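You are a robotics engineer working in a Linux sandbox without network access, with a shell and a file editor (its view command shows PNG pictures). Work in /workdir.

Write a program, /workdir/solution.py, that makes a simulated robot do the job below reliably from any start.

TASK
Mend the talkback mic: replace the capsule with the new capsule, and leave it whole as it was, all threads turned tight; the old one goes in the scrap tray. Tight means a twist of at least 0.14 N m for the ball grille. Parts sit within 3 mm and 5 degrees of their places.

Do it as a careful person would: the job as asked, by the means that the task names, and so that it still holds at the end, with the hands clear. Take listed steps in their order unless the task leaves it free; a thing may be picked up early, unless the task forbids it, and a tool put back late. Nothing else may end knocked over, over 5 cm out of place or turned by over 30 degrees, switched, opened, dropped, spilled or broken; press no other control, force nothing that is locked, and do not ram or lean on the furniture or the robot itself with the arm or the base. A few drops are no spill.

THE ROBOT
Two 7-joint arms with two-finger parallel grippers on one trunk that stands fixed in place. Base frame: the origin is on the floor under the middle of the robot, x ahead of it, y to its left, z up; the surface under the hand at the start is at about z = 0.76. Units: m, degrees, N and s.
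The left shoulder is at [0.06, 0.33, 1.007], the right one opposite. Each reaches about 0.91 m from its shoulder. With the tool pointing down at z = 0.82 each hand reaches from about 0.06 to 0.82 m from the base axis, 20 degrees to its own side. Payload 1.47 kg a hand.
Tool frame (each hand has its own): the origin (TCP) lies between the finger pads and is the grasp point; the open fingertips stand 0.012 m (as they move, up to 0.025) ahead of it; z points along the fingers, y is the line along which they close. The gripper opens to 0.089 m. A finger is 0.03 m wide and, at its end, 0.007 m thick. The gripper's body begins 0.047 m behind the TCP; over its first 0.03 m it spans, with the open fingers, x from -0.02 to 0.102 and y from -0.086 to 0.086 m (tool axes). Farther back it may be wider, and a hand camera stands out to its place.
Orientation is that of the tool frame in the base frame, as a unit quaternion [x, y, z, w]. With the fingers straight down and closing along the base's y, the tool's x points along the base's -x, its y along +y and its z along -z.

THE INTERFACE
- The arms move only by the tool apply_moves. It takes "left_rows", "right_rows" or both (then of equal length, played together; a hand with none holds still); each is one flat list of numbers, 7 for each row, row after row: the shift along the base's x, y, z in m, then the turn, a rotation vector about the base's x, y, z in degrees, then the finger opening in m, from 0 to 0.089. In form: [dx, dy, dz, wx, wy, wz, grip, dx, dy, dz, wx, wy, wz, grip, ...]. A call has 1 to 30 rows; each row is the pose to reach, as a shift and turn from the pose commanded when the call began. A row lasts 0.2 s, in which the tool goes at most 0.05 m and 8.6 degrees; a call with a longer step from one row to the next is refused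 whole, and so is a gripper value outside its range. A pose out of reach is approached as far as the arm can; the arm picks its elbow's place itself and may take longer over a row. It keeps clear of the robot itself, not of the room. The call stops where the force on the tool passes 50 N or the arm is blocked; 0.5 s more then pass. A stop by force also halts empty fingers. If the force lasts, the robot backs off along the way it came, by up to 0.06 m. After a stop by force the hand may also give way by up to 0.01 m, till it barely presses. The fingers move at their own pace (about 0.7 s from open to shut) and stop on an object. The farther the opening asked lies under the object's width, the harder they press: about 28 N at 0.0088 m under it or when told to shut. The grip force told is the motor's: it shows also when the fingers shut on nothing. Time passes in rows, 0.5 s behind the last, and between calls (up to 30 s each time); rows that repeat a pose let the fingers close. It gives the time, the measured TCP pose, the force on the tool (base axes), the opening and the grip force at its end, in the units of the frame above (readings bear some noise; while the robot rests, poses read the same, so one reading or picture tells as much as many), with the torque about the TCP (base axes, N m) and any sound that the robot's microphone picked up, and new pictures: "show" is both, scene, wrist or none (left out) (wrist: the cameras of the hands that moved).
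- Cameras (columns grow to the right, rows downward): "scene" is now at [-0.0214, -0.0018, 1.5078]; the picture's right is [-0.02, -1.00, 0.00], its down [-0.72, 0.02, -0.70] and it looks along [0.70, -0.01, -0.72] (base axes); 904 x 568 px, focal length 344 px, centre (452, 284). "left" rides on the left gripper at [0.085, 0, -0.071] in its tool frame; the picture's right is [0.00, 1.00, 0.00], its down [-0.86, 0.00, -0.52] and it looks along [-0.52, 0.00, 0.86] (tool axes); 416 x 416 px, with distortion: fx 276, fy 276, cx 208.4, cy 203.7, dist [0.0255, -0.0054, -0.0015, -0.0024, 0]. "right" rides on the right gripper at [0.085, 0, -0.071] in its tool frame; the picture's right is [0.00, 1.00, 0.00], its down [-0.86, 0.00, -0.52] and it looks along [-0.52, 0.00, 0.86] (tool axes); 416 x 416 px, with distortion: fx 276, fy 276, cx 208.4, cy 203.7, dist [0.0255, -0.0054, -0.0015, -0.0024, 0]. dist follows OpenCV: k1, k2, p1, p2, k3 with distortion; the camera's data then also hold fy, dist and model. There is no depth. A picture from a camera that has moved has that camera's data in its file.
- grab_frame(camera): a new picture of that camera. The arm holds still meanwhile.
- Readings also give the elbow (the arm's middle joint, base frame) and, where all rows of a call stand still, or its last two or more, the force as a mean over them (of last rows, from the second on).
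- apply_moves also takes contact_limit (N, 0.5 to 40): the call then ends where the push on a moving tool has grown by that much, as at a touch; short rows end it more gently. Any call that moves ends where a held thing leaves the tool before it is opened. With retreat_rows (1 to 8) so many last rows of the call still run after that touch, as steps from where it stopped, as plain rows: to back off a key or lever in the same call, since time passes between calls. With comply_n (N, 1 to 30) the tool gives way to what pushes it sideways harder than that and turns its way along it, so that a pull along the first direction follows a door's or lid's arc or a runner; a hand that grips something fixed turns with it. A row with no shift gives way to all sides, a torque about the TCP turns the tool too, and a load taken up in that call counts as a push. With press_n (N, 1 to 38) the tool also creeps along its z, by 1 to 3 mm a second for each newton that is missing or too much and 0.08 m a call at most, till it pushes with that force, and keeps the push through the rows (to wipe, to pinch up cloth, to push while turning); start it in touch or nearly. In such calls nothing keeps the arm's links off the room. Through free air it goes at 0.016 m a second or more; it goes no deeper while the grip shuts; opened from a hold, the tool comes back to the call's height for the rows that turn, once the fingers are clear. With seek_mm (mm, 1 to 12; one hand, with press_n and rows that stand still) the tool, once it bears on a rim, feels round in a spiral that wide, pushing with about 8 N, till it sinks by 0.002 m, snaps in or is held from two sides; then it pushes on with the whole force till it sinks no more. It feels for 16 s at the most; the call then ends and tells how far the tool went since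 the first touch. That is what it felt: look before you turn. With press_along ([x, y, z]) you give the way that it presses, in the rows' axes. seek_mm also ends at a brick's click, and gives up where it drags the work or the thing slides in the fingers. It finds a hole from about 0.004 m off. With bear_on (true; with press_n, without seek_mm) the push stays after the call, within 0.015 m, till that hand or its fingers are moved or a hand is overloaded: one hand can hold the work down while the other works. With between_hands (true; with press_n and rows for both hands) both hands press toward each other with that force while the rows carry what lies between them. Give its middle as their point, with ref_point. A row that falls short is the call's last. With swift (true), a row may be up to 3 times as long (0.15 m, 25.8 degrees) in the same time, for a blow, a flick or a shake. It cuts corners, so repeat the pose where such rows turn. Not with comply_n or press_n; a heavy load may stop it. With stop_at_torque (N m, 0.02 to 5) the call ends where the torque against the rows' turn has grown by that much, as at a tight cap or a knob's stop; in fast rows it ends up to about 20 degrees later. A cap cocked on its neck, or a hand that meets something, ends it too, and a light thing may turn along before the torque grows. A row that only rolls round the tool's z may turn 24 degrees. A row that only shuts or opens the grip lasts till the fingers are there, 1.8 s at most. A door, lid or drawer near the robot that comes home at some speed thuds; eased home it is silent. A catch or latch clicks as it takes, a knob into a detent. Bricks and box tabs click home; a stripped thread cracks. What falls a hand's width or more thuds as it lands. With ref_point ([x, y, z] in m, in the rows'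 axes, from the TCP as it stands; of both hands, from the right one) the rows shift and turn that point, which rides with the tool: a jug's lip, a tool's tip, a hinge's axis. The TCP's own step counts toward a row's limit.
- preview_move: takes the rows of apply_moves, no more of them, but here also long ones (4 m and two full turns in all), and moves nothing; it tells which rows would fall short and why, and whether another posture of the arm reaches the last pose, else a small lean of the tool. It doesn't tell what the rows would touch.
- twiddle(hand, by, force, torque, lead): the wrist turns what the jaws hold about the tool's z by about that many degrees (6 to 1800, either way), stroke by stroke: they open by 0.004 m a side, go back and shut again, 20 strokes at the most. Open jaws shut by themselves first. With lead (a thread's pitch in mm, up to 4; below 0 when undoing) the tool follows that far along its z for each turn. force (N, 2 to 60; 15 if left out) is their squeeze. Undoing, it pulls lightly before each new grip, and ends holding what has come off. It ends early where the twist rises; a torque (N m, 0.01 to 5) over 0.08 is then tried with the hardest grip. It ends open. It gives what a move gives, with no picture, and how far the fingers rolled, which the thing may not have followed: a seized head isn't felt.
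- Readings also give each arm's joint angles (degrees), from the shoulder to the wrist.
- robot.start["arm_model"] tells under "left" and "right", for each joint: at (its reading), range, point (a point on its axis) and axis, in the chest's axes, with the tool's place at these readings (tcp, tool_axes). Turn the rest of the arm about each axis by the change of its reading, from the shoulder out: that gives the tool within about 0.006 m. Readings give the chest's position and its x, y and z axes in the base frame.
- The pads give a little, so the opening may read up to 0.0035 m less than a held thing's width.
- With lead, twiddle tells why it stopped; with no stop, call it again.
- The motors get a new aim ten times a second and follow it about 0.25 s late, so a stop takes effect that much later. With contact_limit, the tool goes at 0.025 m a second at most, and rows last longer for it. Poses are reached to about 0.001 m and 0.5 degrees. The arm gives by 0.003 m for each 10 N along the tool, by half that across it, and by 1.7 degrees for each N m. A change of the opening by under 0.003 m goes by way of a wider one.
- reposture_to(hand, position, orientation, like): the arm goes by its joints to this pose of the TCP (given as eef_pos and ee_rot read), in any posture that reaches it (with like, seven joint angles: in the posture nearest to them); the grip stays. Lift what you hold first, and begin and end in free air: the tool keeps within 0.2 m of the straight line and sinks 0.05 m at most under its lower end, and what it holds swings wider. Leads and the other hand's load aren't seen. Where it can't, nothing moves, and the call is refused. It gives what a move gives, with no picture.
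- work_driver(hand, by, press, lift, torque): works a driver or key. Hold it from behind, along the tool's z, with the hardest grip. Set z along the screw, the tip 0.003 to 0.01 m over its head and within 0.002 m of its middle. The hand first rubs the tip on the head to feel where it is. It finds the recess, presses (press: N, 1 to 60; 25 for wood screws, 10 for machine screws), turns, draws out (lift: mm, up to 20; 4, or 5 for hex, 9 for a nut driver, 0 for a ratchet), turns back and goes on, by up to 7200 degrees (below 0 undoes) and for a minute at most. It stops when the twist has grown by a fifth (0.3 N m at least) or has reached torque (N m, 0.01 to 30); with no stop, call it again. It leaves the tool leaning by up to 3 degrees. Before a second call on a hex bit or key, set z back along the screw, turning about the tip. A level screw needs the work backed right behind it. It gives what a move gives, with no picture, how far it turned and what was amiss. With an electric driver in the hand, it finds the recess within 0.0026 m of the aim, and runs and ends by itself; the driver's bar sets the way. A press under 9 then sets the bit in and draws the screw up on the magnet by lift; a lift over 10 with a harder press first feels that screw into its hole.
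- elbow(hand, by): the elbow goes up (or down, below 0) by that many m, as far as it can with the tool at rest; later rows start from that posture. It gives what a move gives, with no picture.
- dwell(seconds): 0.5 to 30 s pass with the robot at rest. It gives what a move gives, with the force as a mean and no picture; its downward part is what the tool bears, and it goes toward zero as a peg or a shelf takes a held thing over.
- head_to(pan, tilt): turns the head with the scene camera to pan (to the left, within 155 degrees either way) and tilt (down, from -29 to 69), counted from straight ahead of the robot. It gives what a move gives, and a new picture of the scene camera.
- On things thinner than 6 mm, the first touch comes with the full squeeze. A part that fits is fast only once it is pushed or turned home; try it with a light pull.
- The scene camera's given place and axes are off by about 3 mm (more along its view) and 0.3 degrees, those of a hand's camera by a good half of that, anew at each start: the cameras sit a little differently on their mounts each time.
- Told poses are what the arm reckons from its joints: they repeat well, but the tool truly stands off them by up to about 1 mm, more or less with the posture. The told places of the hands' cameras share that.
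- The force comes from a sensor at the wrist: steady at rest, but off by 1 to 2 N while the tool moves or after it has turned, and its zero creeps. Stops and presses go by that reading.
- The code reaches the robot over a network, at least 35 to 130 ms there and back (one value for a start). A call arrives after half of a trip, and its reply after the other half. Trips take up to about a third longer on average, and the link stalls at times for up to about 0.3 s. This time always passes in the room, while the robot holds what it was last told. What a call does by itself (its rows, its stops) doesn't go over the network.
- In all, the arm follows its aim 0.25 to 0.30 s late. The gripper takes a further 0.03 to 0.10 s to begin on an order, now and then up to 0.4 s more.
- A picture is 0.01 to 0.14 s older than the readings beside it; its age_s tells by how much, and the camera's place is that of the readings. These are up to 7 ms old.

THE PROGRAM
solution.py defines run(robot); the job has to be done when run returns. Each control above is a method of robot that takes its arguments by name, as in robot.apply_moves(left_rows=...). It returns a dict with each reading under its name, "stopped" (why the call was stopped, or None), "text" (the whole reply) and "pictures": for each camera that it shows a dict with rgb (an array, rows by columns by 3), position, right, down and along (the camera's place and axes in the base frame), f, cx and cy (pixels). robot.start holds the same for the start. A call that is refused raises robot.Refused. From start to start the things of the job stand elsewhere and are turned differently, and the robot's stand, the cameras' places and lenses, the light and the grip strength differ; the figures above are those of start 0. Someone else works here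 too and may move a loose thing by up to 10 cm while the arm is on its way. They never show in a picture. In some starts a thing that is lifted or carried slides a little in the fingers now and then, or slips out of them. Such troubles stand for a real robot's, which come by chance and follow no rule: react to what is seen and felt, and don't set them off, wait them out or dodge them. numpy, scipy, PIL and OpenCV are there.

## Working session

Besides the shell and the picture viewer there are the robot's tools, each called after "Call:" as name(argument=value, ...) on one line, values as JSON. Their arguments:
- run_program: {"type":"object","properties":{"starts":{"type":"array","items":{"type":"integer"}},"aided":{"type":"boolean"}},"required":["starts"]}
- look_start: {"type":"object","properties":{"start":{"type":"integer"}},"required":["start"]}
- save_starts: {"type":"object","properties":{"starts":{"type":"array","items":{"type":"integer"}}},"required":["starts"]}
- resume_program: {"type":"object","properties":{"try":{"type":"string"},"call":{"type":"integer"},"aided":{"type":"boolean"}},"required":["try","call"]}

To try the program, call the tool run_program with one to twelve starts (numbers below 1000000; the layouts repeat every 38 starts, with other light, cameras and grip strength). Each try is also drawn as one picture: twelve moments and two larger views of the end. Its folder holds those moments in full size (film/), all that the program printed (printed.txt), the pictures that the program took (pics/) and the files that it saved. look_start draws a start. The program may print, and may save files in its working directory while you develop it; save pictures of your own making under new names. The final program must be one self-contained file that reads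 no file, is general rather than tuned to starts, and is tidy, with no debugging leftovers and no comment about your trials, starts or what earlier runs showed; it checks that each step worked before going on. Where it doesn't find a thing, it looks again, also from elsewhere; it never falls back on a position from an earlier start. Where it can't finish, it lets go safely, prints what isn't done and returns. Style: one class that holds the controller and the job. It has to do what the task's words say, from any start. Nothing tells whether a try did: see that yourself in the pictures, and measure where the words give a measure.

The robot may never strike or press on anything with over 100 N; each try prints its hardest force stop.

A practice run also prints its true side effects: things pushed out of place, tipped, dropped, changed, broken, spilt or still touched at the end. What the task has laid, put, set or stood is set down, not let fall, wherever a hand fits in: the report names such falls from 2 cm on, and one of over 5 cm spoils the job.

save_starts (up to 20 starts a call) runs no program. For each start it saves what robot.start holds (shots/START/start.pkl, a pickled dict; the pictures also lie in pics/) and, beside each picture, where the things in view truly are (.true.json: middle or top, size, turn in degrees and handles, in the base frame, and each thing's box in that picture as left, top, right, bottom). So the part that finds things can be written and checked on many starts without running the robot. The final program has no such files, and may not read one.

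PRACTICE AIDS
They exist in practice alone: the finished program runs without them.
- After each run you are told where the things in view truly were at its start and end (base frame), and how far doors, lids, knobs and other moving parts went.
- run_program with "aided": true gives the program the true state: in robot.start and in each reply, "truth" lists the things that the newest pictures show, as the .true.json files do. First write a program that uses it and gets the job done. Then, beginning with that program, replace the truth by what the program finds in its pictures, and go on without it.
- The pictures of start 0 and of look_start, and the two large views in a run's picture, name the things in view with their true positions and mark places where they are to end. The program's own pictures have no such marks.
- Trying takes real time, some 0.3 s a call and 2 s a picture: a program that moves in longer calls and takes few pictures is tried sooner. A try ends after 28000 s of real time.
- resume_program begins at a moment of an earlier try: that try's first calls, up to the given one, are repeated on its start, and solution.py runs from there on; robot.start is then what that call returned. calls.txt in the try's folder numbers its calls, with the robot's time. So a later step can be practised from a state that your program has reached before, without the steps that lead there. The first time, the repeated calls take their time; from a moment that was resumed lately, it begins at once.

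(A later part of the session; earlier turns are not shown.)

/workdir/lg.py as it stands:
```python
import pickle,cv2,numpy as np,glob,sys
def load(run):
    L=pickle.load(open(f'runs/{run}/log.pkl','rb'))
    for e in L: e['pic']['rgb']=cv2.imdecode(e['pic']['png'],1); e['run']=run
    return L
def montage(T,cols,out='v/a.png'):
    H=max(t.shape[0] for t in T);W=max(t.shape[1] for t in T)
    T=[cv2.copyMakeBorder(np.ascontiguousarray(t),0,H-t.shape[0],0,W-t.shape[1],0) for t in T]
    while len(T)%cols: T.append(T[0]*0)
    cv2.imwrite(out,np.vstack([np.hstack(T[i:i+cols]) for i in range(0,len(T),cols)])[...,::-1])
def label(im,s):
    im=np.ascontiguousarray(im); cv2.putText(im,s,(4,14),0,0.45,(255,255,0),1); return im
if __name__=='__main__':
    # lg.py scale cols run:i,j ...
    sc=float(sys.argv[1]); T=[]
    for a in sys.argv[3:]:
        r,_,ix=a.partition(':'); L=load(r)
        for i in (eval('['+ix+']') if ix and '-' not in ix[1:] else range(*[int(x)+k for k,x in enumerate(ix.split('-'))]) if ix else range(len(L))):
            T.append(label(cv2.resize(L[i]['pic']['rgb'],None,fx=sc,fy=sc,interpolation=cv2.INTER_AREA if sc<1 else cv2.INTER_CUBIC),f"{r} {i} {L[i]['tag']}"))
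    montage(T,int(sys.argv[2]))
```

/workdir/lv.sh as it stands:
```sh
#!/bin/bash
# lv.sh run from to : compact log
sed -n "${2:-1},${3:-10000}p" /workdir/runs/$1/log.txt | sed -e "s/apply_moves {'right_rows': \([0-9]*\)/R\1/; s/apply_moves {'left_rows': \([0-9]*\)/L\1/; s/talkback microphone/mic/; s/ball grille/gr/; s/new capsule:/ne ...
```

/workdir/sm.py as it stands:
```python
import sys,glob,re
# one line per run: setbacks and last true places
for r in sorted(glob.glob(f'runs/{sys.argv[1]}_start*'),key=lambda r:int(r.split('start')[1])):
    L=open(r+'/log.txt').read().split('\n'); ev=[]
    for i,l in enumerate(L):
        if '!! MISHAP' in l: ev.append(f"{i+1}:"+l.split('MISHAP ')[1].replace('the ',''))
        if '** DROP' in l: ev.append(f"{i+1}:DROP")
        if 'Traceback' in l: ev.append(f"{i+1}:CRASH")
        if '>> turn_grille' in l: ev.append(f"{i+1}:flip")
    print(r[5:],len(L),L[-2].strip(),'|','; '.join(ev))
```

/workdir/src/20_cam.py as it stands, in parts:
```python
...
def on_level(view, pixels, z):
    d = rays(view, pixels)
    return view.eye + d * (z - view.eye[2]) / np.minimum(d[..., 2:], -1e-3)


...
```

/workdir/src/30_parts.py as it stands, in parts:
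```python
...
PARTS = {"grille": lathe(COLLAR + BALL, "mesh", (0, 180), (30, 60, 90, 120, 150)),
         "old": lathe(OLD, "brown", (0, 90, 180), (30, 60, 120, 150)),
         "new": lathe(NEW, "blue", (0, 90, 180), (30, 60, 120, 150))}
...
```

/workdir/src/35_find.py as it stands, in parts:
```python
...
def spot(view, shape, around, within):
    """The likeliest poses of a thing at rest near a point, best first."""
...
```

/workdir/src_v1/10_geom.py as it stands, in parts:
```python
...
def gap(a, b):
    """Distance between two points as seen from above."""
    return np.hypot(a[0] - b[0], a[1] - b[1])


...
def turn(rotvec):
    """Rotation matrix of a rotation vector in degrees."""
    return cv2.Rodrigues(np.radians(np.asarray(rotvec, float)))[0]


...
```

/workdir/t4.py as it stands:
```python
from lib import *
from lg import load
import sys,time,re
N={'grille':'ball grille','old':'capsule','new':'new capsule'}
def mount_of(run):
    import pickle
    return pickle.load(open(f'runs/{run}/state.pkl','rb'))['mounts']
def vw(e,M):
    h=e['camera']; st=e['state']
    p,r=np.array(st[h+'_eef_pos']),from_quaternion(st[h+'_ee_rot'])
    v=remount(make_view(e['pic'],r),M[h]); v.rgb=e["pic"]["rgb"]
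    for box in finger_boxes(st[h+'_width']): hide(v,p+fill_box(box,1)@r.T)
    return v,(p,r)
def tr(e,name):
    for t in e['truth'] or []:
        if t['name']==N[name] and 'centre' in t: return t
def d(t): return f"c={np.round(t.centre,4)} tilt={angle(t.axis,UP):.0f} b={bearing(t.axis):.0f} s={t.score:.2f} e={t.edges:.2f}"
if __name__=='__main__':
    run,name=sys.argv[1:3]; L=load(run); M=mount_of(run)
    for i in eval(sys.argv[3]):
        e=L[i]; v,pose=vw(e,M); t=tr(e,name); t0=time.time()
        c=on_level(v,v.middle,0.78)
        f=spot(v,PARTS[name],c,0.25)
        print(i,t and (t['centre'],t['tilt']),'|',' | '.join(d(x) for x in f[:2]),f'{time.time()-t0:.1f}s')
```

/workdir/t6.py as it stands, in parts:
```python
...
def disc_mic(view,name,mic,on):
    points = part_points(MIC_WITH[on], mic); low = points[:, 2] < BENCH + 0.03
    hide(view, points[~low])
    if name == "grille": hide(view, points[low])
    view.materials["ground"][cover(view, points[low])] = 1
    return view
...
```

```bash
cd /workdir && python sm.py 023; n=$(grep -n ">> fit_new" runs/023_start28/log.txt | head -1 | cut -d: -f1); ./lv.sh 023_start28 $n $((n+75)) 200 | grep -v "^ >>"
```

```text
023_start19 295 cpu 21.968 | 156:DROP; 159:ball grille slipped out of fingers in inspect_mic; 190:flip
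023_start20 215 cpu 14.2348 | 109:DROP
023_start22 257 cpu 19.5819 | 46:DROP; 49:ball grille slipped out of fingers in put_down; 155:flip
023_start23 232 cpu 16.7887 | 121:DROP; 124:new capsule slipped out of fingers in line_up
023_start24 212 cpu 15.3577 | 
023_start25 428 cpu 89.818 | 115:DROP; 118:new capsule slipped out of fingers in fit_new_capsule; 186:new capsule isn't in sight in locate; 277:new capsule didn't go into socket in fit_new_capsule
023_start28 339 cpu 23.1077 | 166:new capsule didn't go into socket in fit_new_capsule; 244:DROP; 250:ball grille slipped out of fingers in inspect_mic
023_start29 241 cpu 16.5395 | 73:DROP; 76:old capsule slipped out of fingers in pull_old_capsule
023_start30 281 cpu 32.1358 | 111:DROP; 114:new capsule slipped out of fingers in inspect_mic
023_start32 244 cpu 16.4765 | 109:DROP; 112:new capsule slipped out of fingers in pick
023_start33 261 cpu 25.555 | 74:DROP; 77:old capsule slipped out of fingers in put_down
023_start36 419 cpu 135.7194 | 114:DROP; 117:new capsule slipped out of fingers in fit_new_capsule; 130:arm didn't get where it was sent in locate; 186:new capsule isn't in sight in locate; 252:new capsule isn't in sight in locate; 289:arm didn't get where it was sent in locate
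#62 R7} t=196.6 p=[0.6765,-0.0739,0.8556] F=[-0.1,0.2,0.1] T=[-0.04,-0.01,0.0] w=0.0425 J=[13,47,16,68,-12,66,6] 
#63 pic 16 right locate:new new:[0.691,-0.069,0.775]/179.0/0 gr:[0.5,-0.21,0.786]/90.0/0 capsule:[0.623,0.044,0.779]/-69.0/0 mic:[0.635,-0.179,0.808]/-89.0/0
#64 R14} t=200.4 p=[0.6833,-0.0554,0.8489] F=[-0.2,0.2,0.1] T=[-0.04,-0.04,0.0] w=0.0425 J=[24,50,-1,62,1,67,91] 
#65 pic 17 right locate:new new:[0.74,-0.091,0.773]/-115.0/90 gr:[0.5,-0.21,0.786]/90.0/0 capsule:[0.623,0.044,0.779]/-69.0/0 mic:[0.635,-0.179,0.808]/-89.0/0
#66 R14} t=206.8 p=[0.7257,-0.0956,0.8505] F=[-0.3,0.2,0.1] T=[-0.04,-0.05,0.01] w=0.0425 J=[14,60,12,46,-11,75,4] 
#67 pic 18 right locate:new new:[0.74,-0.091,0.773]/-115.0/90 gr:[0.5,-0.21,0.786]/90.0/0 mic:[0.635,-0.179,0.808]/-89.0/0
#68 R16} t=211.2 p=[0.7149,-0.0839,0.8501] F=[-0.1,0.2,0.2] T=[-0.02,-0.02,0.0] w=0.0425 J=[21,42,-1,82,0,42,91] 
#69 pic 19 right locate:new new:[0.74,-0.091,0.773]/-115.0/90 gr:[0.5,-0.21,0.786]/90.0/0 capsule:[0.623,0.044,0.779]/-69.0/0 mic:[0.635,-0.179,0.808]/-89.0/0
 locate c=[0.7398,-0.0908,0.7733] a=[-0.91,0.4,0.01] s=0.64 e=0.75
#70 R29} t=218.3 p=[0.7267,-0.0855,0.8397] F=[-0.2,0.2,0.0] T=[-0.04,-0.03,0.0] w=0.0475 J=[6,60,29,52,-26,70,-81] 
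#71 R8} t=220.5 p=[0.7291,-0.0861,0.8369] F=[-0.4,0.1,-0.2] T=[-0.02,-0.05,0.01] w=0.0475 J=[8,66,33,40,-31,79,-126] 
#72 pic 20 right look_again:new new:[0.74,-0.091,0.773]/-115.0/90 gr:[0.5,-0.21,0.786]/90.0/0 mic:[0.635,-0.179,0.808]/-89.0/0
 look_again c=[0.7399,-0.0905,0.7731] a=[-0.91,0.41,0.02] s=0.73 e=0.98
#73 R2} t=221.6 p=[0.7293,-0.0856,0.8255] F=[-0.2,0.1,-0.2] T=[-0.03,-0.03,0.01] w=0.0473 J=[8,68,33,40,-31,78,-127] 
#74 R9,'contact_limit': 5} t=224.1 p=[0.7291,-0.0856,0.7876] F=[0.1,0.1,0.0] T=[0.0,0.01,0.0] w=0.0473 J=[8,69,32,43,-31,74,-126] 
#75 pic 21 right look_again:new new:[0.74,-0.091,0.773]/-115.0/90 gr:[0.5,-0.21,0.786]/90.0/0 mic:[0.635,-0.179,0.808]/-89.0/0
 look_again c=[0.7398,-0.0908,0.773] a=[-0.9,0.43,0.03] s=0.50 e=0.96
#76 R4} t=225.8 p=[0.729,-0.0855,0.7876] F=[-0.02,0.02,0.06] T=[0.0,-0.01,0.0] w=0.0255 J=[8,69,32,43,-31,74,-126] 
#77 R5} t=227.5 p=[0.7289,-0.086,0.8179] F=[-0.2,0.1,-0.3] T=[-0.01,-0.02,-0.01] w=0.0255 J=[8,68,32,41,-31,77,-126] 
#78 R23} t=232.8 p=[0.6202,-0.1822,0.9449] F=[0.0,0.1,-0.2] T=[0.0,0.0,-0.02] w=0.0255 J=[-1,23,19,92,-8,67,5] 
#79 pic 22 right inspect_mic new:[0.609,-0.185,0.93]/106.0/90 gr:[0.5,-0.21,0.786]/90.0/0 mic:[0.635,-0.179,0.808]/-89.0/0
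 held True c=[-0.0117,-0.0003,0.0143] a=[1.0,-0.0,-0.02] room c=[0.6089,-0.185,0.9306] a=[0.97,0.26,0.02]
 mic True c=[0.6344,-0.1788,0.7599] a=[0.0,0.0,1.0] s=0.85 e=0.92 None None
#80 R14} t=237.0 p=[0.6212,-0.1829,0.8996] F=[0.0,0.4,-0.5] T=[0.01,-0.04,-0.08] w=0.0255 J=[40,52,-28,133,7,-87,22] 
#81 pic 23 right check_mic new:[0.635,-0.179,0.887]/37.0/1 gr:[0.5,-0.21,0.786]/90.0/0 mic:[0.635,-0.179,0.808]/-89.0/0
 held True c=[-0.0118,-0.0005,0.0145] a=[1.0,-0.0,-0.01] room c=[0.6349,-0.1788,0.8875] a=[0.01,-0.0,1.0]
 check_mic c=[0.6348,-0.179,0.7598] a=[0.0,0.0,1.0]
#82 R2} t=238.5 p=[0.6196,-0.1827,0.8992] F=[-0.1,0.1,-0.2] T=[0.0,0.0,-0.05] w=0.0255 J=[40,52,-28,132,7,-88,22] 
#83 R3} t=239.7 p=[0.6221,-0.183,0.888] F=[-0.3,0.3,-0.3] T=[0.0,-0.01,-0.07] w=0.0255 J=[40,54,-27,131,8,-89,22] 
#84 R2} t=240.7 p=[0.6212,-0.1832,0.8883] F=[0.0,0.4,-0.5] T=[0.02,-0.04,-0.08] w=0.0255 J=[40,54,-27,131,8,-89,22] 
#85 R6,'contact_limit': 4} t=242.5 p=[0.6208,-0.1829,0.8777] F=[-2.0,0.2,-0.2] T=[-0.01,0.04,0.02] w=0.0255 J=[39,56,-26,130,8,-90,22] ['the right wrist leant on something,up to 54 N','hardest press o
#86 dwell {'seconds': 0.6} t=243.7 p=[0.6208,-0.1829,0.8777] F=[-1.54,0.29,-0.27] T=[-0.01,0.03,0.01] w=0.0255 J=[39,56,-26,130,8,-90,22] ['the right wrist leant on something,up to 9 N','hardest press
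#87 R5,'seek_mm': 5,'press_n': 12,'press_along': [0,0,-1]} t=244.8 p=[0.6208,-0.1829,0.8775] F=[-0.84,1.0,-0.75] T=[-0.01,0.07,0.02] w=0.0255 J=[39,56,-26,130,8,-90,22] ['the right wrist leant on some
#88 dwell {'seconds': 0.6} t=245.9 p=[0.6209,-0.1829,0.8774] F=[-2.11,0.59,0.29] T=[0.0,0.07,0.03] w=0.0255 J=[39,56,-26,130,8,-90,22] ['hardest press of base,trunk or arm so far: 54 N','stops so far:
#89 R9,'press_n': 12,'press_along': [0,0,-1]} t=246.9 p=[0.6208,-0.183,0.8779] F=[-1.23,1.76,-0.85] T=[0.02,0.06,0.05] w=0.0255 J=[39,56,-26,130,8,-90,22] ['the right wrist leant on something,up to 57
#90 dwell {'seconds': 0.6} t=248.1 p=[0.6209,-0.1829,0.8775] F=[-2.09,0.6,0.47] T=[0.01,0.05,0.01] w=0.0255 J=[39,56,-26,130,8,-90,22] ['the right wrist leant on something,up to 25 N','hardest press o
 pushed False 0.0031
#91 R6} t=249.9 p=[0.6214,-0.1839,0.8993] F=[0.1,0.0,-0.3] T=[-0.01,0.0,0.0] w=0.0255 J=[40,52,-28,132,7,-88,21] ['hardest press of base,trunk or arm so far: 56 N','stops so far: 3']
#92 pic 24 right check_mic new:[0.635,-0.18,0.887]/37.0/1 gr:[0.5,-0.21,0.786]/90.0/0 mic:[0.635,-0.179,0.808]/-89.0/0
 held True c=[-0.0118,-0.0005,0.0148] a=[1.0,-0.0,-0.01] room c=[0.6355,-0.1798,0.8874] a=[-0.01,0.01,1.0]
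 check_mic c=[0.6346,-0.179,0.7597] a=[0.0,0.0,1.0]
#93 R2} t=251.5 p=[0.6205,-0.1826,0.8992] F=[0.0,0.0,-0.1] T=[-0.02,0.01,0.0] w=0.0255 J=[40,52,-27,132,7,-88,22] ['hardest press of base,trunk or arm so far: 56 N','stops so far: 3']
#94 R3} t=252.7 p=[0.6206,-0.1829,0.8883] F=[-0.1,0.0,-0.2] T=[0.0,0.01,-0.01] w=0.0255 J=[39,54,-27,131,7,-89,22] ['hardest press of base,trunk or arm so far: 56 N','stops so far: 3']
#95 R6,'contact_limit': 4} t=255.3 p=[0.6208,-0.1821,0.8887] F=[0.0,0.1,-0.3] T=[-0.01,-0.01,-0.02] w=0.0255 J=[39,54,-26,131,7,-88,21] ['the right wrist leant on something,up to 60 N','hardest press 
#96 dwell {'seconds': 0.6} t=256.5 p=[0.6208,-0.1821,0.8884] F=[0.03,0.17,-0.32] T=[0.0,-0.02,-0.01] w=0.0255 J=[39,54,-26,131,7,-88,21] ['hardest press of base,trunk or arm so far: 58 N','stops so fa
#97 R5,'seek_mm': 5,'press_n': 12,'press_along': [0,0,-1]} t=258.3 p=[0.6209,-0.1827,0.8763] F=[0.5,-0.2,-0.09] T=[-0.05,0.06,-0.1] w=0.0255 J=[38,56,-26,130,8,-89,22] ['the right wrist leant on somet
#98 dwell {'seconds': 0.6} t=259.5 p=[0.6211,-0.1828,0.8758] F=[-0.43,-0.38,-0.08] T=[-0.02,0.01,-0.01] w=0.0255 J=[38,56,-26,130,8,-89,22] ['the right wrist leant on something,up to 24 N','hardest pr
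#99 R9,'press_n': 12,'press_along': [0,0,-1]} t=260.8 p=[0.6211,-0.1831,0.8772] F=[0.75,0.35,-0.41] T=[-0.01,0.05,-0.06] w=0.0255 J=[38,56,-26,130,8,-90,22] ['the right wrist leant on something,up to 
#100 dwell {'seconds': 0.6} t=261.6 p=[0.621,-0.1831,0.8771] F=[-0.52,0.03,0.65] T=[-0.02,0.05,-0.02] w=0.0255 J=[38,56,-25,130,8,-90,21] ['the right wrist leant on something,up to 19 N','hardest pres
 pushed False 0.0027
#101 R6} t=263.5 p=[0.6208,-0.1834,0.8991] F=[0.0,0.0,-0.4] T=[0.01,-0.03,0.0] w=0.0255 J=[39,52,-26,132,7,-88,21] ['hardest press of base,trunk or arm so far: 58 N','stops so far: 7']
#102 pic 25 right check_mic new:[0.635,-0.18,0.887]/37.0/1 gr:[0.5,-0.21,0.786]/90.0/0 mic:[0.635,-0.179,0.808]/-89.0/0
 held True c=[-0.0117,-0.0005,0.0148] a=[1.0,-0.0,-0.0] room c=[0.635,-0.1792,0.8873] a=[0.0,-0.0,1.0]
 check_mic c=[0.6347,-0.1789,0.7597] a=[0.0,0.0,1.0]
#103 R2} t=265.0 p=[0.6199,-0.1834,0.8988] F=[0.1,0.0,-0.2] T=[0.0,-0.01,0.0] w=0.0255 J=[39,52,-26,132,7,-88,21] ['hardest press of base,trunk or arm so far: 58 N','stops so far: 7']
#104 R3} t=266.2 p=[0.6208,-0.1822,0.8877] F=[0.1,-0.1,0.0] T=[-0.01,0.03,0.02] w=0.0255 J=[38,54,-26,131,8,-89,20] ['hardest press of base,trunk or arm so far: 58 N','stops so far: 7']
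#105 R2} t=267.2 p=[0.6211,-0.1827,0.8879] F=[-0.1,0.0,-0.3] T=[-0.01,0.0,0.0] w=0.0255 J=[38,54,-26,131,8,-89,20] ['hardest press of base,trunk or arm so far: 58 N','stops so far: 7']
#106 R6,'contact_limit': 4} t=268.9 p=[0.6208,-0.1831,0.8802] F=[-0.9,0.5,-0.6] T=[0.0,0.05,0.0] w=0.0255 J=[38,56,-25,130,8,-90,21] ['the right wrist leant on something,up to 58 N','hardest press of 
#107 dwell {'seconds': 0.6} t=270.1 p=[0.6207,-0.1832,0.8803] F=[-0.21,0.41,-0.37] T=[0.01,0.01,0.01] w=0.0255 J=[38,56,-25,130,8,-90,21] ['the right wrist leant on something,up to 17 N','hardest pres
#108 R5,'seek_mm': 5,'press_n': 12,'press_along': [0,0,-1]} t=271.1 p=[0.6202,-0.1838,0.8814] F=[0.01,0.33,-0.17] T=[0.01,-0.01,-0.01] w=0.0255 J=[38,56,-25,130,8,-90,21] ['the right wrist leant on so
#109 dwell {'seconds': 0.6} t=272.3 p=[0.6202,-0.1838,0.8814] F=[0.2,0.47,0.01] T=[0.01,0.0,-0.02] w=0.0255 J=[38,56,-25,130,8,-90,21] ['the right wrist leant on something,up to 21 N','hardest press o
#110 R9,'press_n': 12,'press_along': [0,0,-1]} t=273.3 p=[0.6204,-0.1837,0.8814] F=[0.09,0.22,-0.03] T=[-0.01,0.03,-0.03] w=0.0255 J=[38,56,-25,130,8,-90,21] ['the right wrist leant on something,up to
#111 dwell {'seconds': 0.6} t=274.5 p=[0.6204,-0.1837,0.8815] F=[-0.11,0.21,-0.11] T=[-0.01,0.02,-0.03] w=0.0255 J=[38,56,-25,130,8,-91,21] ['the right wrist leant on something,up to 11 N','hardest pr
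 pushed False 0.0074
#112 R5} t=276.1 p=[0.6211,-0.1847,0.8991] F=[0.2,0.0,-0.3] T=[0.01,-0.01,0.0] w=0.0255 J=[38,53,-26,132,7,-89,20] ['the right wrist leant on something,up to 8 N','hardest press of base,trunk or arm s
 !! MISHAP the new capsule didn't go into the socket in fit_new_capsule
```

```bash
cd /workdir && grep -m2 "leant" runs/023_start28/log.txt | sed 's/.*J=//' | cut -c1-400; grep -c leant runs/023_start25/log.txt runs/023_start36/log.txt; ls runs/023_start28/film; cat > t9.py <<'E'
from lib import *
S=pickle.load(open('runs/023_start28/state.pkl','rb')); arm=S['arms']['right']
def chain(arm,joints):
    r, t, points, axes = np.eye(3), np.zeros(3), [], []
    for point, axis, change in zip(arm.points, arm.axes, joints - arm.at):
        points.append(r @ point + t); axes.append(r @ axis); r = r @ turn(axis * change); t = points[-1] - r @ point
    return np.array(points),np.array(axes),r@arm.tcp+t,r@arm.tool
if __name__=='__main__':
  print(arm.limits)
  for J in ([39,56,-26,130,8,-90,22],[0,0,0,0,0,0,0]):
    P,A,p,r=chain(arm,np.array(J,float)); print(p); print(np.c_[P,A,(P-p)@r])
E
python t9.py
```

```text
[39, 56, -26, 130, 8, -90, 22] ['the right wrist leant on something, up to 54 N', 'hardest press of base, trunk or arm so far: 54 N', 'stops so far: 1', 'stopped in row 6 (right hand): the arm was blocked (hand on something outside); the commanded pose is now the ']
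[39, 56, -26, 130, 8, -90, 22] ['the right wrist leant on something, up to 9 N', 'hardest press of base, trunk or arm so far: 54 N', 'stops so far: 1']
runs/023_start25/log.txt:31
runs/023_start36/log.txt:0
00_0s.png
01_14s.png
02_39s.png
03_57s.png
04_154s.png
05_183s.png
06_218s.png
07_260s.png
08_306s.png
09_362s.png
10_467s.png
11_520s.png
[[-175. -116. -175.   -3. -175.  -95. -175.]
 [ 175.  118.  175.  181.  175.  178.  175.]]
[ 0.6193 -0.1784  0.8799]
[[ 0.06   -0.3299  1.0069  0.      0.      1.      0.1273 -0.0011 -0.5793]
 [ 0.06   -0.3299  1.0069 -0.6292  0.7773  0.      0.1273 -0.0011 -0.5793]
 [ 0.2488 -0.1771  1.1707  0.6444  0.5216  0.5592  0.2902 -0.1006 -0.3571]
 [ 0.2838 -0.1783  1.1316 -0.375   0.8528 -0.3634  0.2511 -0.0899 -0.3237]
 [ 0.3883 -0.2699  0.8091  0.0964 -0.354  -0.9303 -0.0705  0.0285 -0.2468]
 [ 0.3883 -0.2699  0.8091 -0.2431  0.8979 -0.3669 -0.0705  0.0285 -0.2468]
 [ 0.4747 -0.2176  0.8798  0.9652  0.2615  0.0004 -0.      0.     -0.1498]]
[-0.041  -0.3299  1.8893]
[[ 0.06   -0.3299  1.0069  0.      0.      1.     -0.101  -0.     -0.8824]
 [ 0.06   -0.3299  1.0069  0.0002  1.      0.     -0.101  -0.     -0.8824]
 [ 0.06   -0.3299  1.2998 -0.      0.      1.     -0.101  -0.0001 -0.5894]
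 [ 0.1126 -0.3299  1.2999  0.0002  1.     -0.     -0.1536 -0.0001 -0.5894]
 [ 0.035  -0.3299  1.6424 -0.      0.      1.     -0.076   0.     -0.2468]
 [ 0.035  -0.3299  1.6424  0.0003  1.     -0.     -0.076   0.     -0.2468]
 [-0.041  -0.3299  1.7395  0.      0.      1.     -0.      0.     -0.1498]]
```

View /workdir/runs/023_start28/film.png

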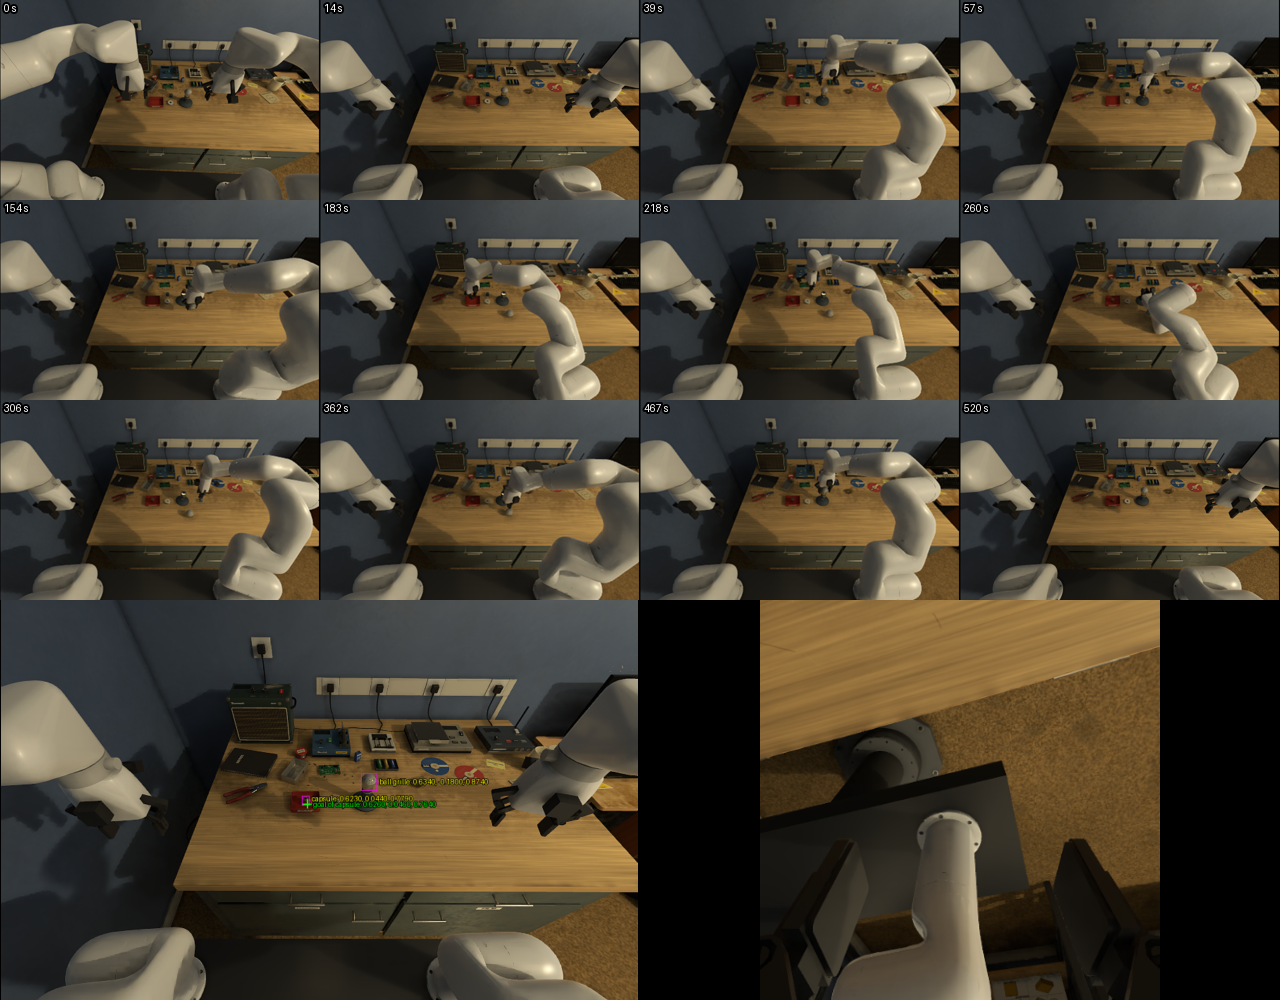

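```bash
cd /workdir && ./lv.sh 023_start25 112 200 170 | grep -v "^ >>" | sed 's/ F=.*J=/ J=/; s/ mic:.*//; s/ capsule:[^ ]*//; s/ gr:[^ ]*//'; grep -n "force on the tool passed\|50 N" runs/023_start25/log.txt | cut -c1-100 | head -3
```

```text
 held True c=[-0.0009,0.0003,0.022] a=[0.23,-0.0,-0.97] room c=[0.6194,-0.1843,0.9228] a=[0.22,0.06,0.97]
 mic True c=[0.635,-0.1794,0.7603] a=[0.0,0.0,1.0] s=0.88 e=0.96 None None
#76 R2} t=223.3 p=[0.6256,-0.1816,0.9275] J=[10,19,6,101,-2,53,2] 
 ** DROP at [ 0.6256 -0.1816 0.9275]
#77 R8} t=226.1 p=[0.6259,-0.1816,0.9278] J=[10,19,6,101,-2,53,2] 
#78 R2} t=227.2 p=[0.6321,-0.179,0.9149] J=[9,17,6,108,-2,41,2] 
 !! MISHAP the new capsule slipped out of the fingers in fit_new_capsule
#79 R4} t=229.4 p=[0.6319,-0.1788,0.9146] J=[10,17,6,109,-2,41,2] 
#80 R4} t=230.9 p=[0.618,-0.1834,0.9629] J=[9,11,6,108,-1,48,1] 
#81 R15} t=234.5 p=[0.3005,-0.4205,1.0794] J=[-8,-44,-8,135,-6,89,2] 
#82 R16} t=238.4 p=[0.6201,-0.1827,0.9454] J=[9,22,7,91,-3,67,2] 
#83 pic 21 right inspect_mic new:[0.627,-0.188,0.871]/-99.0/0
 mic True c=[0.6353,-0.1792,0.7604] a=[0.0,0.0,1.0] s=0.74 e=0.86 None None
#84 R19} t=243.4 p=[0.5691,-0.1821,0.8311] J=[36,20,-22,147,-9,-32,74] 
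#85 pic 22 right locate:new new:[0.627,-0.188,0.871]/-99.0/0
#86 R21} t=250.9 p=[0.5922,-0.1817,0.9721] J=[37,6,-22,114,3,45,149] 
#87 pic 23 right locate:new new:[0.627,-0.188,0.871]/-99.0/0
#88 R7} t=255.3 p=[0.7463,-0.1755,0.9704] J=[25,38,-18,70,13,60,115] 
#89 pic 24 right locate:new new:[0.627,-0.188,0.871]/-99.0/0
#90 R9} t=261.4 p=[0.9248,-0.25,0.8581] J=[10,73,-10,40,13,22,86] 
#91 pic 25 right locate:new new:[0.627,-0.188,0.871]/-99.0/0
#92 R14} t=266.6 p=[0.9306,-0.2668,0.8749] J=[2,74,6,35,-8,26,3] 
#93 pic 26 right locate:new new:[0.627,-0.188,0.871]/-99.0/0
#94 R9} t=272.9 p=[0.8836,-0.3465,0.8303] J=[-7,61,7,68,-18,6,-18] 
#95 pic 27 right locate:new new:[0.627,-0.188,0.871]/-99.0/0
#96 R18} t=278.0 p=[0.8945,-0.3251,0.8363] J=[6,63,-8,63,16,9,51] 
#97 pic 28 right locate:new new:[0.627,-0.188,0.871]/-99.0/0
#98 R9} t=285.7 p=[0.8232,-0.2659,0.8467] J=[12,49,-10,77,14,25,53] 
#99 pic 29 right locate:new new:[0.627,-0.188,0.871]/-99.0/0
#100 R8} t=291.1 p=[0.8952,-0.2493,0.8214] J=[11,66,-8,60,15,10,52] 
#101 pic 30 right locate:new new:[0.627,-0.188,0.871]/-99.0/0
#102 R22} t=300.0 p=[0.6684,-0.0336,0.9755] J=[25,49,3,44,-2,87,1] 
#103 pic 31 right locate:new new:[0.627,-0.188,0.871]/-99.0/0
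#104 R8} t=304.1 p=[0.4891,-0.0921,0.9752] J=[24,4,5,111,0,65,0] 
#105 pic 32 right locate:new new:[0.627,-0.188,0.871]/-99.0/0
#106 R8} t=307.3 p=[0.4881,-0.2751,0.9746] J=[13,-7,-5,123,-1,64,1] 
#107 pic 33 right locate:new new:[0.627,-0.188,0.871]/-99.0/0
#108 R8} t=309.7 p=[0.6666,-0.3307,0.975] J=[6,27,-8,79,4,74,-2] 
#109 pic 34 right locate:new new:[0.627,-0.188,0.871]/-99.0/0
#110 R9} t=313.6 p=[0.8605,-0.197,0.9412] J=[11,56,-4,49,4,45,-2] 
#111 pic 35 right locate:new new:[0.627,-0.188,0.871]/-99.0/0
#112 R8} t=318.2 p=[0.8031,-0.0229,0.9398] J=[23,53,-1,54,1,44,0] 
#113 pic 36 right locate:new new:[0.627,-0.188,0.871]/-99.0/0
#114 R9} t=323.4 p=[0.8446,-0.1919,0.8385] J=[5,57,8,64,-10,29,-56] 
#115 pic 37 right locate:new new:[0.627,-0.188,0.871]/-99.0/0
#116 R19} t=328.5 p=[0.8392,-0.1581,0.839] J=[22,58,-15,63,20,31,51] 
#117 pic 38 right locate:new new:[0.627,-0.188,0.871]/-99.0/0
#118 R16} t=336.3 p=[0.6829,0.1065,0.9644] J=[35,58,-1,33,1,73,0] 
#119 pic 39 right locate:new new:[0.627,-0.188,0.871]/-99.0/0
#120 R11} t=342.0 p=[0.6754,0.1955,0.8381] J=[47,61,-11,57,14,33,54] 
#121 pic 40 right locate:new new:[0.627,-0.188,0.871]/-99.0/0
#122 R19} t=347.9 p=[0.6862,0.1879,0.8333] J=[33,63,12,55,-15,34,-54] 
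#123 pic 41 right locate:new new:[0.627,-0.188,0.871]/-99.0/0
#124 R14} t=355.1 p=[0.516,0.1336,0.9758] J=[43,38,5,61,-3,80,1] 
#125 pic 42 right locate:new new:[0.627,-0.188,0.871]/-99.0/0
#126 R8} t=358.0 p=[0.3473,0.0093,0.9746] J=[42,-5,8,121,1,64,-1] 
#127 pic 43 right locate:new new:[0.627,-0.188,0.871]/-99.0/0
#128 R8} t=362.0 p=[0.2798,-0.1868,0.9746] J=[35,-43,-2,152,-1,72,1] 
#129 pic 44 right locate:new new:[0.627,-0.188,0.871]/-99.0/0
#130 R8} t=366.8 p=[0.3417,-0.3774,0.9759] J=[11,-39,-17,148,-11,71,11] 
#131 pic 45 right locate:new new:[0.627,-0.188,0.871]/-99.0/0
#132 R8} t=371.1 p=[0.5138,-0.4967,0.9746] J=[9,3,-30,113,2,65,-1] 
#133 pic 46 right locate:new new:[0.627,-0.188,0.871]/-99.0/0
#134 R8} t=373.7 p=[0.7219,-0.4987,0.9746] J=[-6,53,-22,39,17,90,-6] 
#135 pic 47 right locate:new new:[0.627,-0.188,0.871]/-99.0/0
#136 R7} t=377.6 p=[0.7942,-0.3724,0.9408] J=[13,37,-21,84,21,32,-12] 
#137 pic 48 right locate:new new:[0.627,-0.188,0.871]/-99.0/0
#138 R9} t=382.8 p=[0.9276,-0.3266,0.8222] J=[8,79,-20,36,29,22,19] 
#139 pic 49 right locate:new new:[0.627,-0.188,0.871]/-99.0/0
 !! MISHAP the new capsule isn't in sight in locate
#140 R4} t=387.8 p=[0.9276,-0.3265,0.8227] J=[8,79,-20,37,29,22,19] 
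#141 R4} t=389.2 p=[0.8886,-0.3263,0.862] J=[12,60,-16,65,33,13,10] 
#142 R23} t=394.5 p=[0.2998,-0.4207,1.0796] J=[18,-49,-23,134,-17,93,16] 
#143 R16} t=398.4 p=[0.6211,-0.1824,0.9453] J=[32,23,-21,92,9,67,-6] 
#144 pic 50 right inspect_mic new:[0.627,-0.188,0.871]/-99.0/0
 mic True c=[0.635,-0.1793,0.7604] a=[0.0,0.0,1.0] s=0.73 e=0.86 None None
#145 R19} t=403.3 p=[0.5695,-0.1822,0.8317] J=[15,19,2,147,5,-31,57] 
#146 pic 51 right locate:new new:[0.627,-0.188,0.871]/-99.0/0
#147 R8} t=408.4 p=[0.5307,-0.1904,0.9478] J=[55,-13,-40,143,-25,18,111] 
344:#243 apply_moves {'right_rows': 4} t=547.0 p=[0.5905, -0.19, 0.8732] F=[0.1, 0.0, -0.1] T=[0.01,
347:#244 apply_moves {'right_rows': 21} t=552.2 p=[0.621, -0.1743, 0.9442] F=[0.3, -2.8, -0.4] T=[0.
352:#246 apply_moves {'right_rows': 7} t=554.8 p=[0.6507, -0.3156, 0.8674] F=[0.3, -2.8, -0.4] T=[0.
```

```bash
cd /workdir && ./lv.sh 023_start36 111 142 330 | grep -v "^ >>" | sed 's/ mic:.*//; s/ capsule:[^ ]*//; s/ gr:[^ ]*//'; ./lv.sh 023_start36 280 320 300 | grep -v "^ >>" | sed 's/ mic:.*//; s/ capsule:[^ ]*//; s/ gr:[^ ]*//; s/ F=.*J=/ J=/'
```

```text
 held True c=[0.0008,-0.0005,0.0201] a=[0.02,0.01,-1.0] room c=[0.5709,-0.2335,0.9244] a=[0.02,-0.0,1.0]
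 mic True c=[0.5847,-0.2305,0.7595] a=[0.0,0.0,1.0] s=0.88 e=0.95 None None
#75 R2} t=230.4 p=[0.5763,-0.2318,0.9257] F=[0.0,-0.2,-0.4] T=[0.02,0.0,0.0] w=0.0255 J=[7,12,4,109,-1,58,1] 
 ** DROP at [ 0.5763 -0.2318 0.9257]
#76 R8} t=233.2 p=[0.5763,-0.2319,0.9256] F=[-0.02,-0.09,-0.14] T=[0.0,0.0,0.0] w=0.0 J=[7,12,4,109,-1,58,1] 
#77 R2} t=234.2 p=[0.5839,-0.2317,0.912] F=[-1.8,-0.6,7.2] T=[-0.06,0.15,0.01] w=0.0 J=[7,14,4,109,-1,55,1] 
 !! MISHAP the new capsule slipped out of the fingers in fit_new_capsule
#78 R4} t=236.3 p=[0.584,-0.2317,0.9116] F=[-0.02,0.01,-0.06] T=[-0.01,-0.01,0.0] w=0.0422 J=[7,14,4,109,-1,55,1] 
#79 R4} t=237.7 p=[0.5822,-0.2317,0.9627] F=[0.1,0.2,-0.3] T=[-0.03,0.01,0.0] w=0.0422 J=[7,11,4,105,-1,63,1] 
#80 R13} t=240.9 p=[0.3,-0.4194,1.0797] F=[-0.1,0.4,-0.3] T=[-0.06,-0.02,0.0] w=0.0422 J=[-7,-44,-8,134,-6,89,2] 
#81 R13} t=244.2 p=[0.5703,-0.2338,0.9441] F=[-0.2,0.1,-0.3] T=[-0.02,-0.04,0.02] w=0.0422 J=[7,11,4,107,-1,62,1] 
#82 pic 21 right inspect_mic new:[0.576,-0.231,0.871]/-133.0/0
 mic True c=[0.5846,-0.2302,0.7597] a=[0.0,0.0,1.0] s=0.73 e=0.84 None None
#83 R17} t=248.7 p=[0.5527,-0.2209,0.9026] F=[1.9,1.7,7.2] T=[0.06,-0.08,0.08] w=0.0429 J=[12,2,1,132,-2,30,93] 
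 !! MISHAP the arm didn't get where it was sent in locate
#84 R4} t=250.7 p=[0.5525,-0.2212,0.9025] F=[0.79,-0.34,0.75] T=[0.02,0.13,0.01] w=0.0592 J=[12,2,1,132,-2,30,93] 
#85 R4} t=252.1 p=[0.5349,-0.2249,0.9493] F=[0.6,-0.5,0.5] T=[0.06,0.1,0.02] w=0.0592 J=[12,-6,1,131,-1,39,92] 
#86 R13} t=255.2 p=[0.2999,-0.4206,1.0802] F=[0.1,0.0,0.1] T=[0.0,0.0,0.0] w=0.0592 J=[13,-48,-20,134,-15,92,14] 
#87 R13} t=258.5 p=[0.5706,-0.2323,0.9444] F=[0.1,-0.5,-0.4] T=[0.06,0.02,0.01] w=0.0592 J=[27,11,-18,108,4,62,-3] 
#88 pic 22 right inspect_mic new:[0.576,-0.232,0.871]/-133.0/0
 mic True c=[0.585,-0.2303,0.7597] a=[0.0,0.0,1.0] s=0.73 e=0.84 None None
#89 R19} t=263.4 p=[0.5879,-0.2177,0.8604] F=[1.2,-0.3,1.2] T=[0.04,0.18,0.01] w=0.0592 J=[41,23,-32,109,15,52,111] 
#213 R9} t=563.0 p=[0.8111,-0.2441,0.941] J=[151,-55,-121,73,-60,49,29] 
#214 pic 84 right locate:new new:[0.576,-0.232,0.871]/-133.0/0
#215 R17} t=570.1 p=[0.8232,-0.2342,0.8496] J=[166,-74,-116,43,-64,70,-73] 
#216 pic 85 right locate:new new:[0.576,-0.232,0.871]/-133.0/0
#217 R13} t=575.7 p=[0.8471,-0.2997,0.8442] J=[152,-69,-123,64,-70,45,-32] 
#218 pic 86 right locate:new new:[0.576,-0.232,0.871]/-133.0/0
#219 R9} t=581.1 p=[0.8209,-0.2086,0.8353] J=[155,-68,-122,70,-73,44,-28] 
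#220 pic 87 right locate:new new:[0.576,-0.232,0.871]/-133.0/0
#221 R14} t=587.1 p=[0.8512,-0.2168,0.8363] J=[155,-69,-129,71,-88,26,17] ['stops so far: 1,the hardest at 50 N','stopped in row 12 (right hand): the force on the tool passed its limit at 50 N (the readings are from after th']
 !! MISHAP the arm didn't get where it was sent in locate
#222 R4} t=588.6 p=[0.851,-0.2168,0.836] J=[155,-69,-129,71,-88,26,17] ['stops so far: 1,the hardest at 50 N']
#223 R4} t=590.0 p=[0.8136,-0.2232,0.8751] J=[148,-59,-126,84,-89,26,22] ['stops so far: 1,the hardest at 50 N']
#224 R21} t=594.8 p=[0.2996,-0.4195,1.08] J=[43,-60,-34,132,-29,102,33] ['stops so far: 1,the hardest at 50 N']
#225 R13} t=598.2 p=[0.5704,-0.2262,0.9455] J=[66,21,-62,106,20,65,17] ['stops so far: 1,the hardest at 50 N']
#226 pic 88 right inspect_mic new:[0.576,-0.232,0.871]/-133.0/0
 mic True c=[0.5849,-0.23,0.7599] a=[0.0,0.0,1.0] s=0.73 e=0.85 new c=[0.5842,-0.2322,0.8792] a=[-0.01,0.0,1.0] s=0.46 e=0.70
#227 R6} t=600.4 p=[0.5851,-0.2299,0.9233] J=[57,22,-52,105,20,62,-14] ['stops so far: 1,the hardest at 50 N']
#228 pic 89 right check_mic new:[0.576,-0.232,0.871]/-133.0/0
 check_mic c=[0.5848,-0.2303,0.7599] a=[0.0,0.0,1.0] s=0.42 e=0.74
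#229 R2} t=601.5 p=[0.585,-0.2297,0.9209] J=[57,22,-52,106,20,62,-14] ['stops so far: 1,the hardest at 50 N']
#230 R9,'contact_limit': 5} t=603.8 p=[0.5848,-0.2304,0.8839] J=[57,26,-52,109,24,57,-17] ['stops so far: 1,the hardest at 50 N']
#231 pic 90 right check_mic new:[0.576,-0.232,0.871]/-133.0/0
 check_mic c=[0.5846,-0.2305,0.7597] a=[0.0,0.0,1.0] s=0.36 e=0.74
#232 R2} t=604.9 p=[0.5845,-0.2306,0.8827] J=[56,26,-52,109,24,57,-17] ['stops so far: 1,the hardest at 50 N']
#233 R4} t=606.6 p=[0.5846,-0.2305,0.8826] J=[57,26,-52,109,24,57,-17] ['stops so far: 1,the hardest at 50 N']
#234 R5,'seek_mm': 5,'press_n': 12,'press_along': [0,0,-1]} t=623.8 p=[0.5907,-0.2296,0.8813] J=[54,26,-49,108,24,56,-14] ['the right tool went since the first touch: [0.0055,0.0009,-0.0012]','stops so far: 1,the hardest at 50 N']
#235 R9,'press_n': 12,'press_along': [0,0,-1]} t=626.2 p=[0.5907,-0.2296,0.8813] J=[54,26,-49,108,24,56,-14] ['stops so far: 1,the hardest at 50 N']
 pushed False 0.0154
#236 R4} t=628.1 p=[0.5908,-0.2293,0.8814] J=[54,26,-49,108,24,56,-14] ['stops so far: 1,the hardest at 50 N']
#237 R4} t=629.5 p=[0.5875,-0.2293,0.9289] J=[56,22,-51,104,19,63,-11] ['stops so far: 1,the hardest at 50 N']
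#238 R2} t=630.5 p=[0.57,-0.2329,0.9445] J=[59,16,-53,107,15,63,-10] ['stops so far: 1,the hardest at 50 N']
#239 pic 91 right inspect_mic new:[0.584,-0.231,0.864]/-141.0/0
 mic True c=[0.5844,-0.2306,0.7598] a=[0.0,0.0,1.0] s=0.83 e=0.89 new c=[0.5848,-0.2307,0.8638] a=[0.01,-0.0,1.0] s=0.69 e=0.90
```

```bash
cd /workdir && grep -n "passed its limit" runs/023_start25/log.txt | cut -c1-130; python lg.py 0.75 4 023_start25:21,23,28,30 023_start36:21,85,87,88; cat > t10.py <<'E'
from t6 import *
import glob,collections
T=collections.defaultdict(list);F=collections.defaultdict(list)
for rd in sorted(glob.glob('runs/02[13]_start*')):
    run=rd[5:]; L=load(run); M=mount_of(run); S=pickle.load(open(f'runs/{run}/state.pkl','rb'))
    for i,e in enumerate(L):
        if not e['tag'].startswith('locate:'): continue
        name=e['tag'][7:]
        if run.startswith('021') and run!='021_start9' : continue
        if run in('023_start36',) and i%2: continue
        v,pose=vw(e,M); disc_mic(v,name,S['mic'],None if name!='grille' else 'new'); t=tr(e,name)
        for f in spot(v,PARTS[name],on_level(v,v.middle,0.78),0.25)[:6]:
            ok=t and gap(f.centre,t['centre'])<0.012
            if f.score>0.3: (T if ok else F)[name].append((round(f.score,2),run[9:],i,round(float(np.linalg.norm(f.centre-v.eye)),2),np.round(f.centre[:2]-S['mic'].centre[:2],2).tolist()))
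for name in T:
    best={}
    for s,r,i,dd,c in T[name]: best[r,i]=max(best.get((r,i),(0,0)),(s,dd))
    print(name,'true',sorted(best.values())[:14],len(best)); print('  false',sorted(F[name])[::-1][:10],len(F[name]))
E
python t10.py
```

```text
344:#243 apply_moves {'right_rows': 4} t=547.0 p=[0.5905, -0.19, 0.8732] F=[0.1, 0.0, -0.1] T=[0.01, -0.02, 0.01] w=0.0423 g=0.0 J
new true [(np.float64(0.53), 0.3), (np.float64(0.61), 0.16), (np.float64(0.61), 0.17), (np.float64(0.63), 0.17), (np.float64(0.65), 0.16), (np.float64(0.65), 0.17), (np.float64(0.69), 0.17), (np.float64(0.69), 0.17), (np.float64(0.71), 0.17), (np.float64(0.71), 0.17), (np.float64(0.71), 0.18), (np.float64(0.72), 0.17), (np.float64(0.72), 0.17), (np.float64(0.72), 0.17)] 51
  false [(np.float64(0.55), '36', 80, 0.45, [-0.08, -0.12]), (np.float64(0.54), '9', 43, 0.24, [0.03, -0.02]), (np.float64(0.48), '36', 72, 0.33, [0.19, -0.16]), (np.float64(0.47), '25', 25, 0.39, [0.61, -0.13]), (np.float64(0.47), '25', 25, 0.38, [0.6, -0.13]), (np.float64(0.46), '36', 52, 0.24, [0.18, -0.16]), (np.float64(0.46), '25', 28, 0.18, [0.24, -0.1]), (np.float64(0.45), '36', 34, 0.41, [0.08, 0.4]), (np.float64(0.45), '25', 45, 0.43, [-0.55, -0.21]), (np.float64(0.44), '36', 86, 0.17, [0.28, 0.04])] 110
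grille true [(np.float64(0.63), 0.16), (np.float64(0.7), 0.21), (np.float64(0.72), 0.16), (np.float64(0.77), 0.17), (np.float64(0.82), 0.17), (np.float64(0.83), 0.17), (np.float64(0.86), 0.16), (np.float64(0.86), 0.17), (np.float64(0.87), 0.17), (np.float64(0.87), 0.17), (np.float64(0.88), 0.16), (np.float64(0.88), 0.17), (np.float64(0.88), 0.17), (np.float64(0.89), 0.16)] 32
  false [(np.float64(0.45), '19', 28, 0.25, [0.05, -0.15]), (np.float64(0.42), '19', 28, 0.25, [0.05, -0.15]), (np.float64(0.36), '19', 28, 0.26, [0.05, -0.15]), (np.float64(0.34), '28', 41, 0.26, [-0.01, 0.1]), (np.float64(0.33), '19', 28, 0.19, [-0.01, 0.11]), (np.float64(0.31), '28', 36, 0.25, [-0.02, 0.09]), (np.float64(0.31), '22', 22, 0.19, [-0.07, -0.1]), (np.float64(0.3), '19', 29, 0.19, [0.02, -0.12])] 8
old true [(np.float64(0.49), 0.28), (np.float64(0.57), 0.16)] 2
  false [(np.float64(0.33), '33', 22, 0.15, [0.03, 0.26]), (np.float64(0.32), '33', 20, 0.3, [0.02, 0.18]), (np.float64(0.32), '33', 19, 0.28, [-0.05, 0.26]), (np.float64(0.32), '33', 19, 0.28, [-0.05, 0.26])] 4
```

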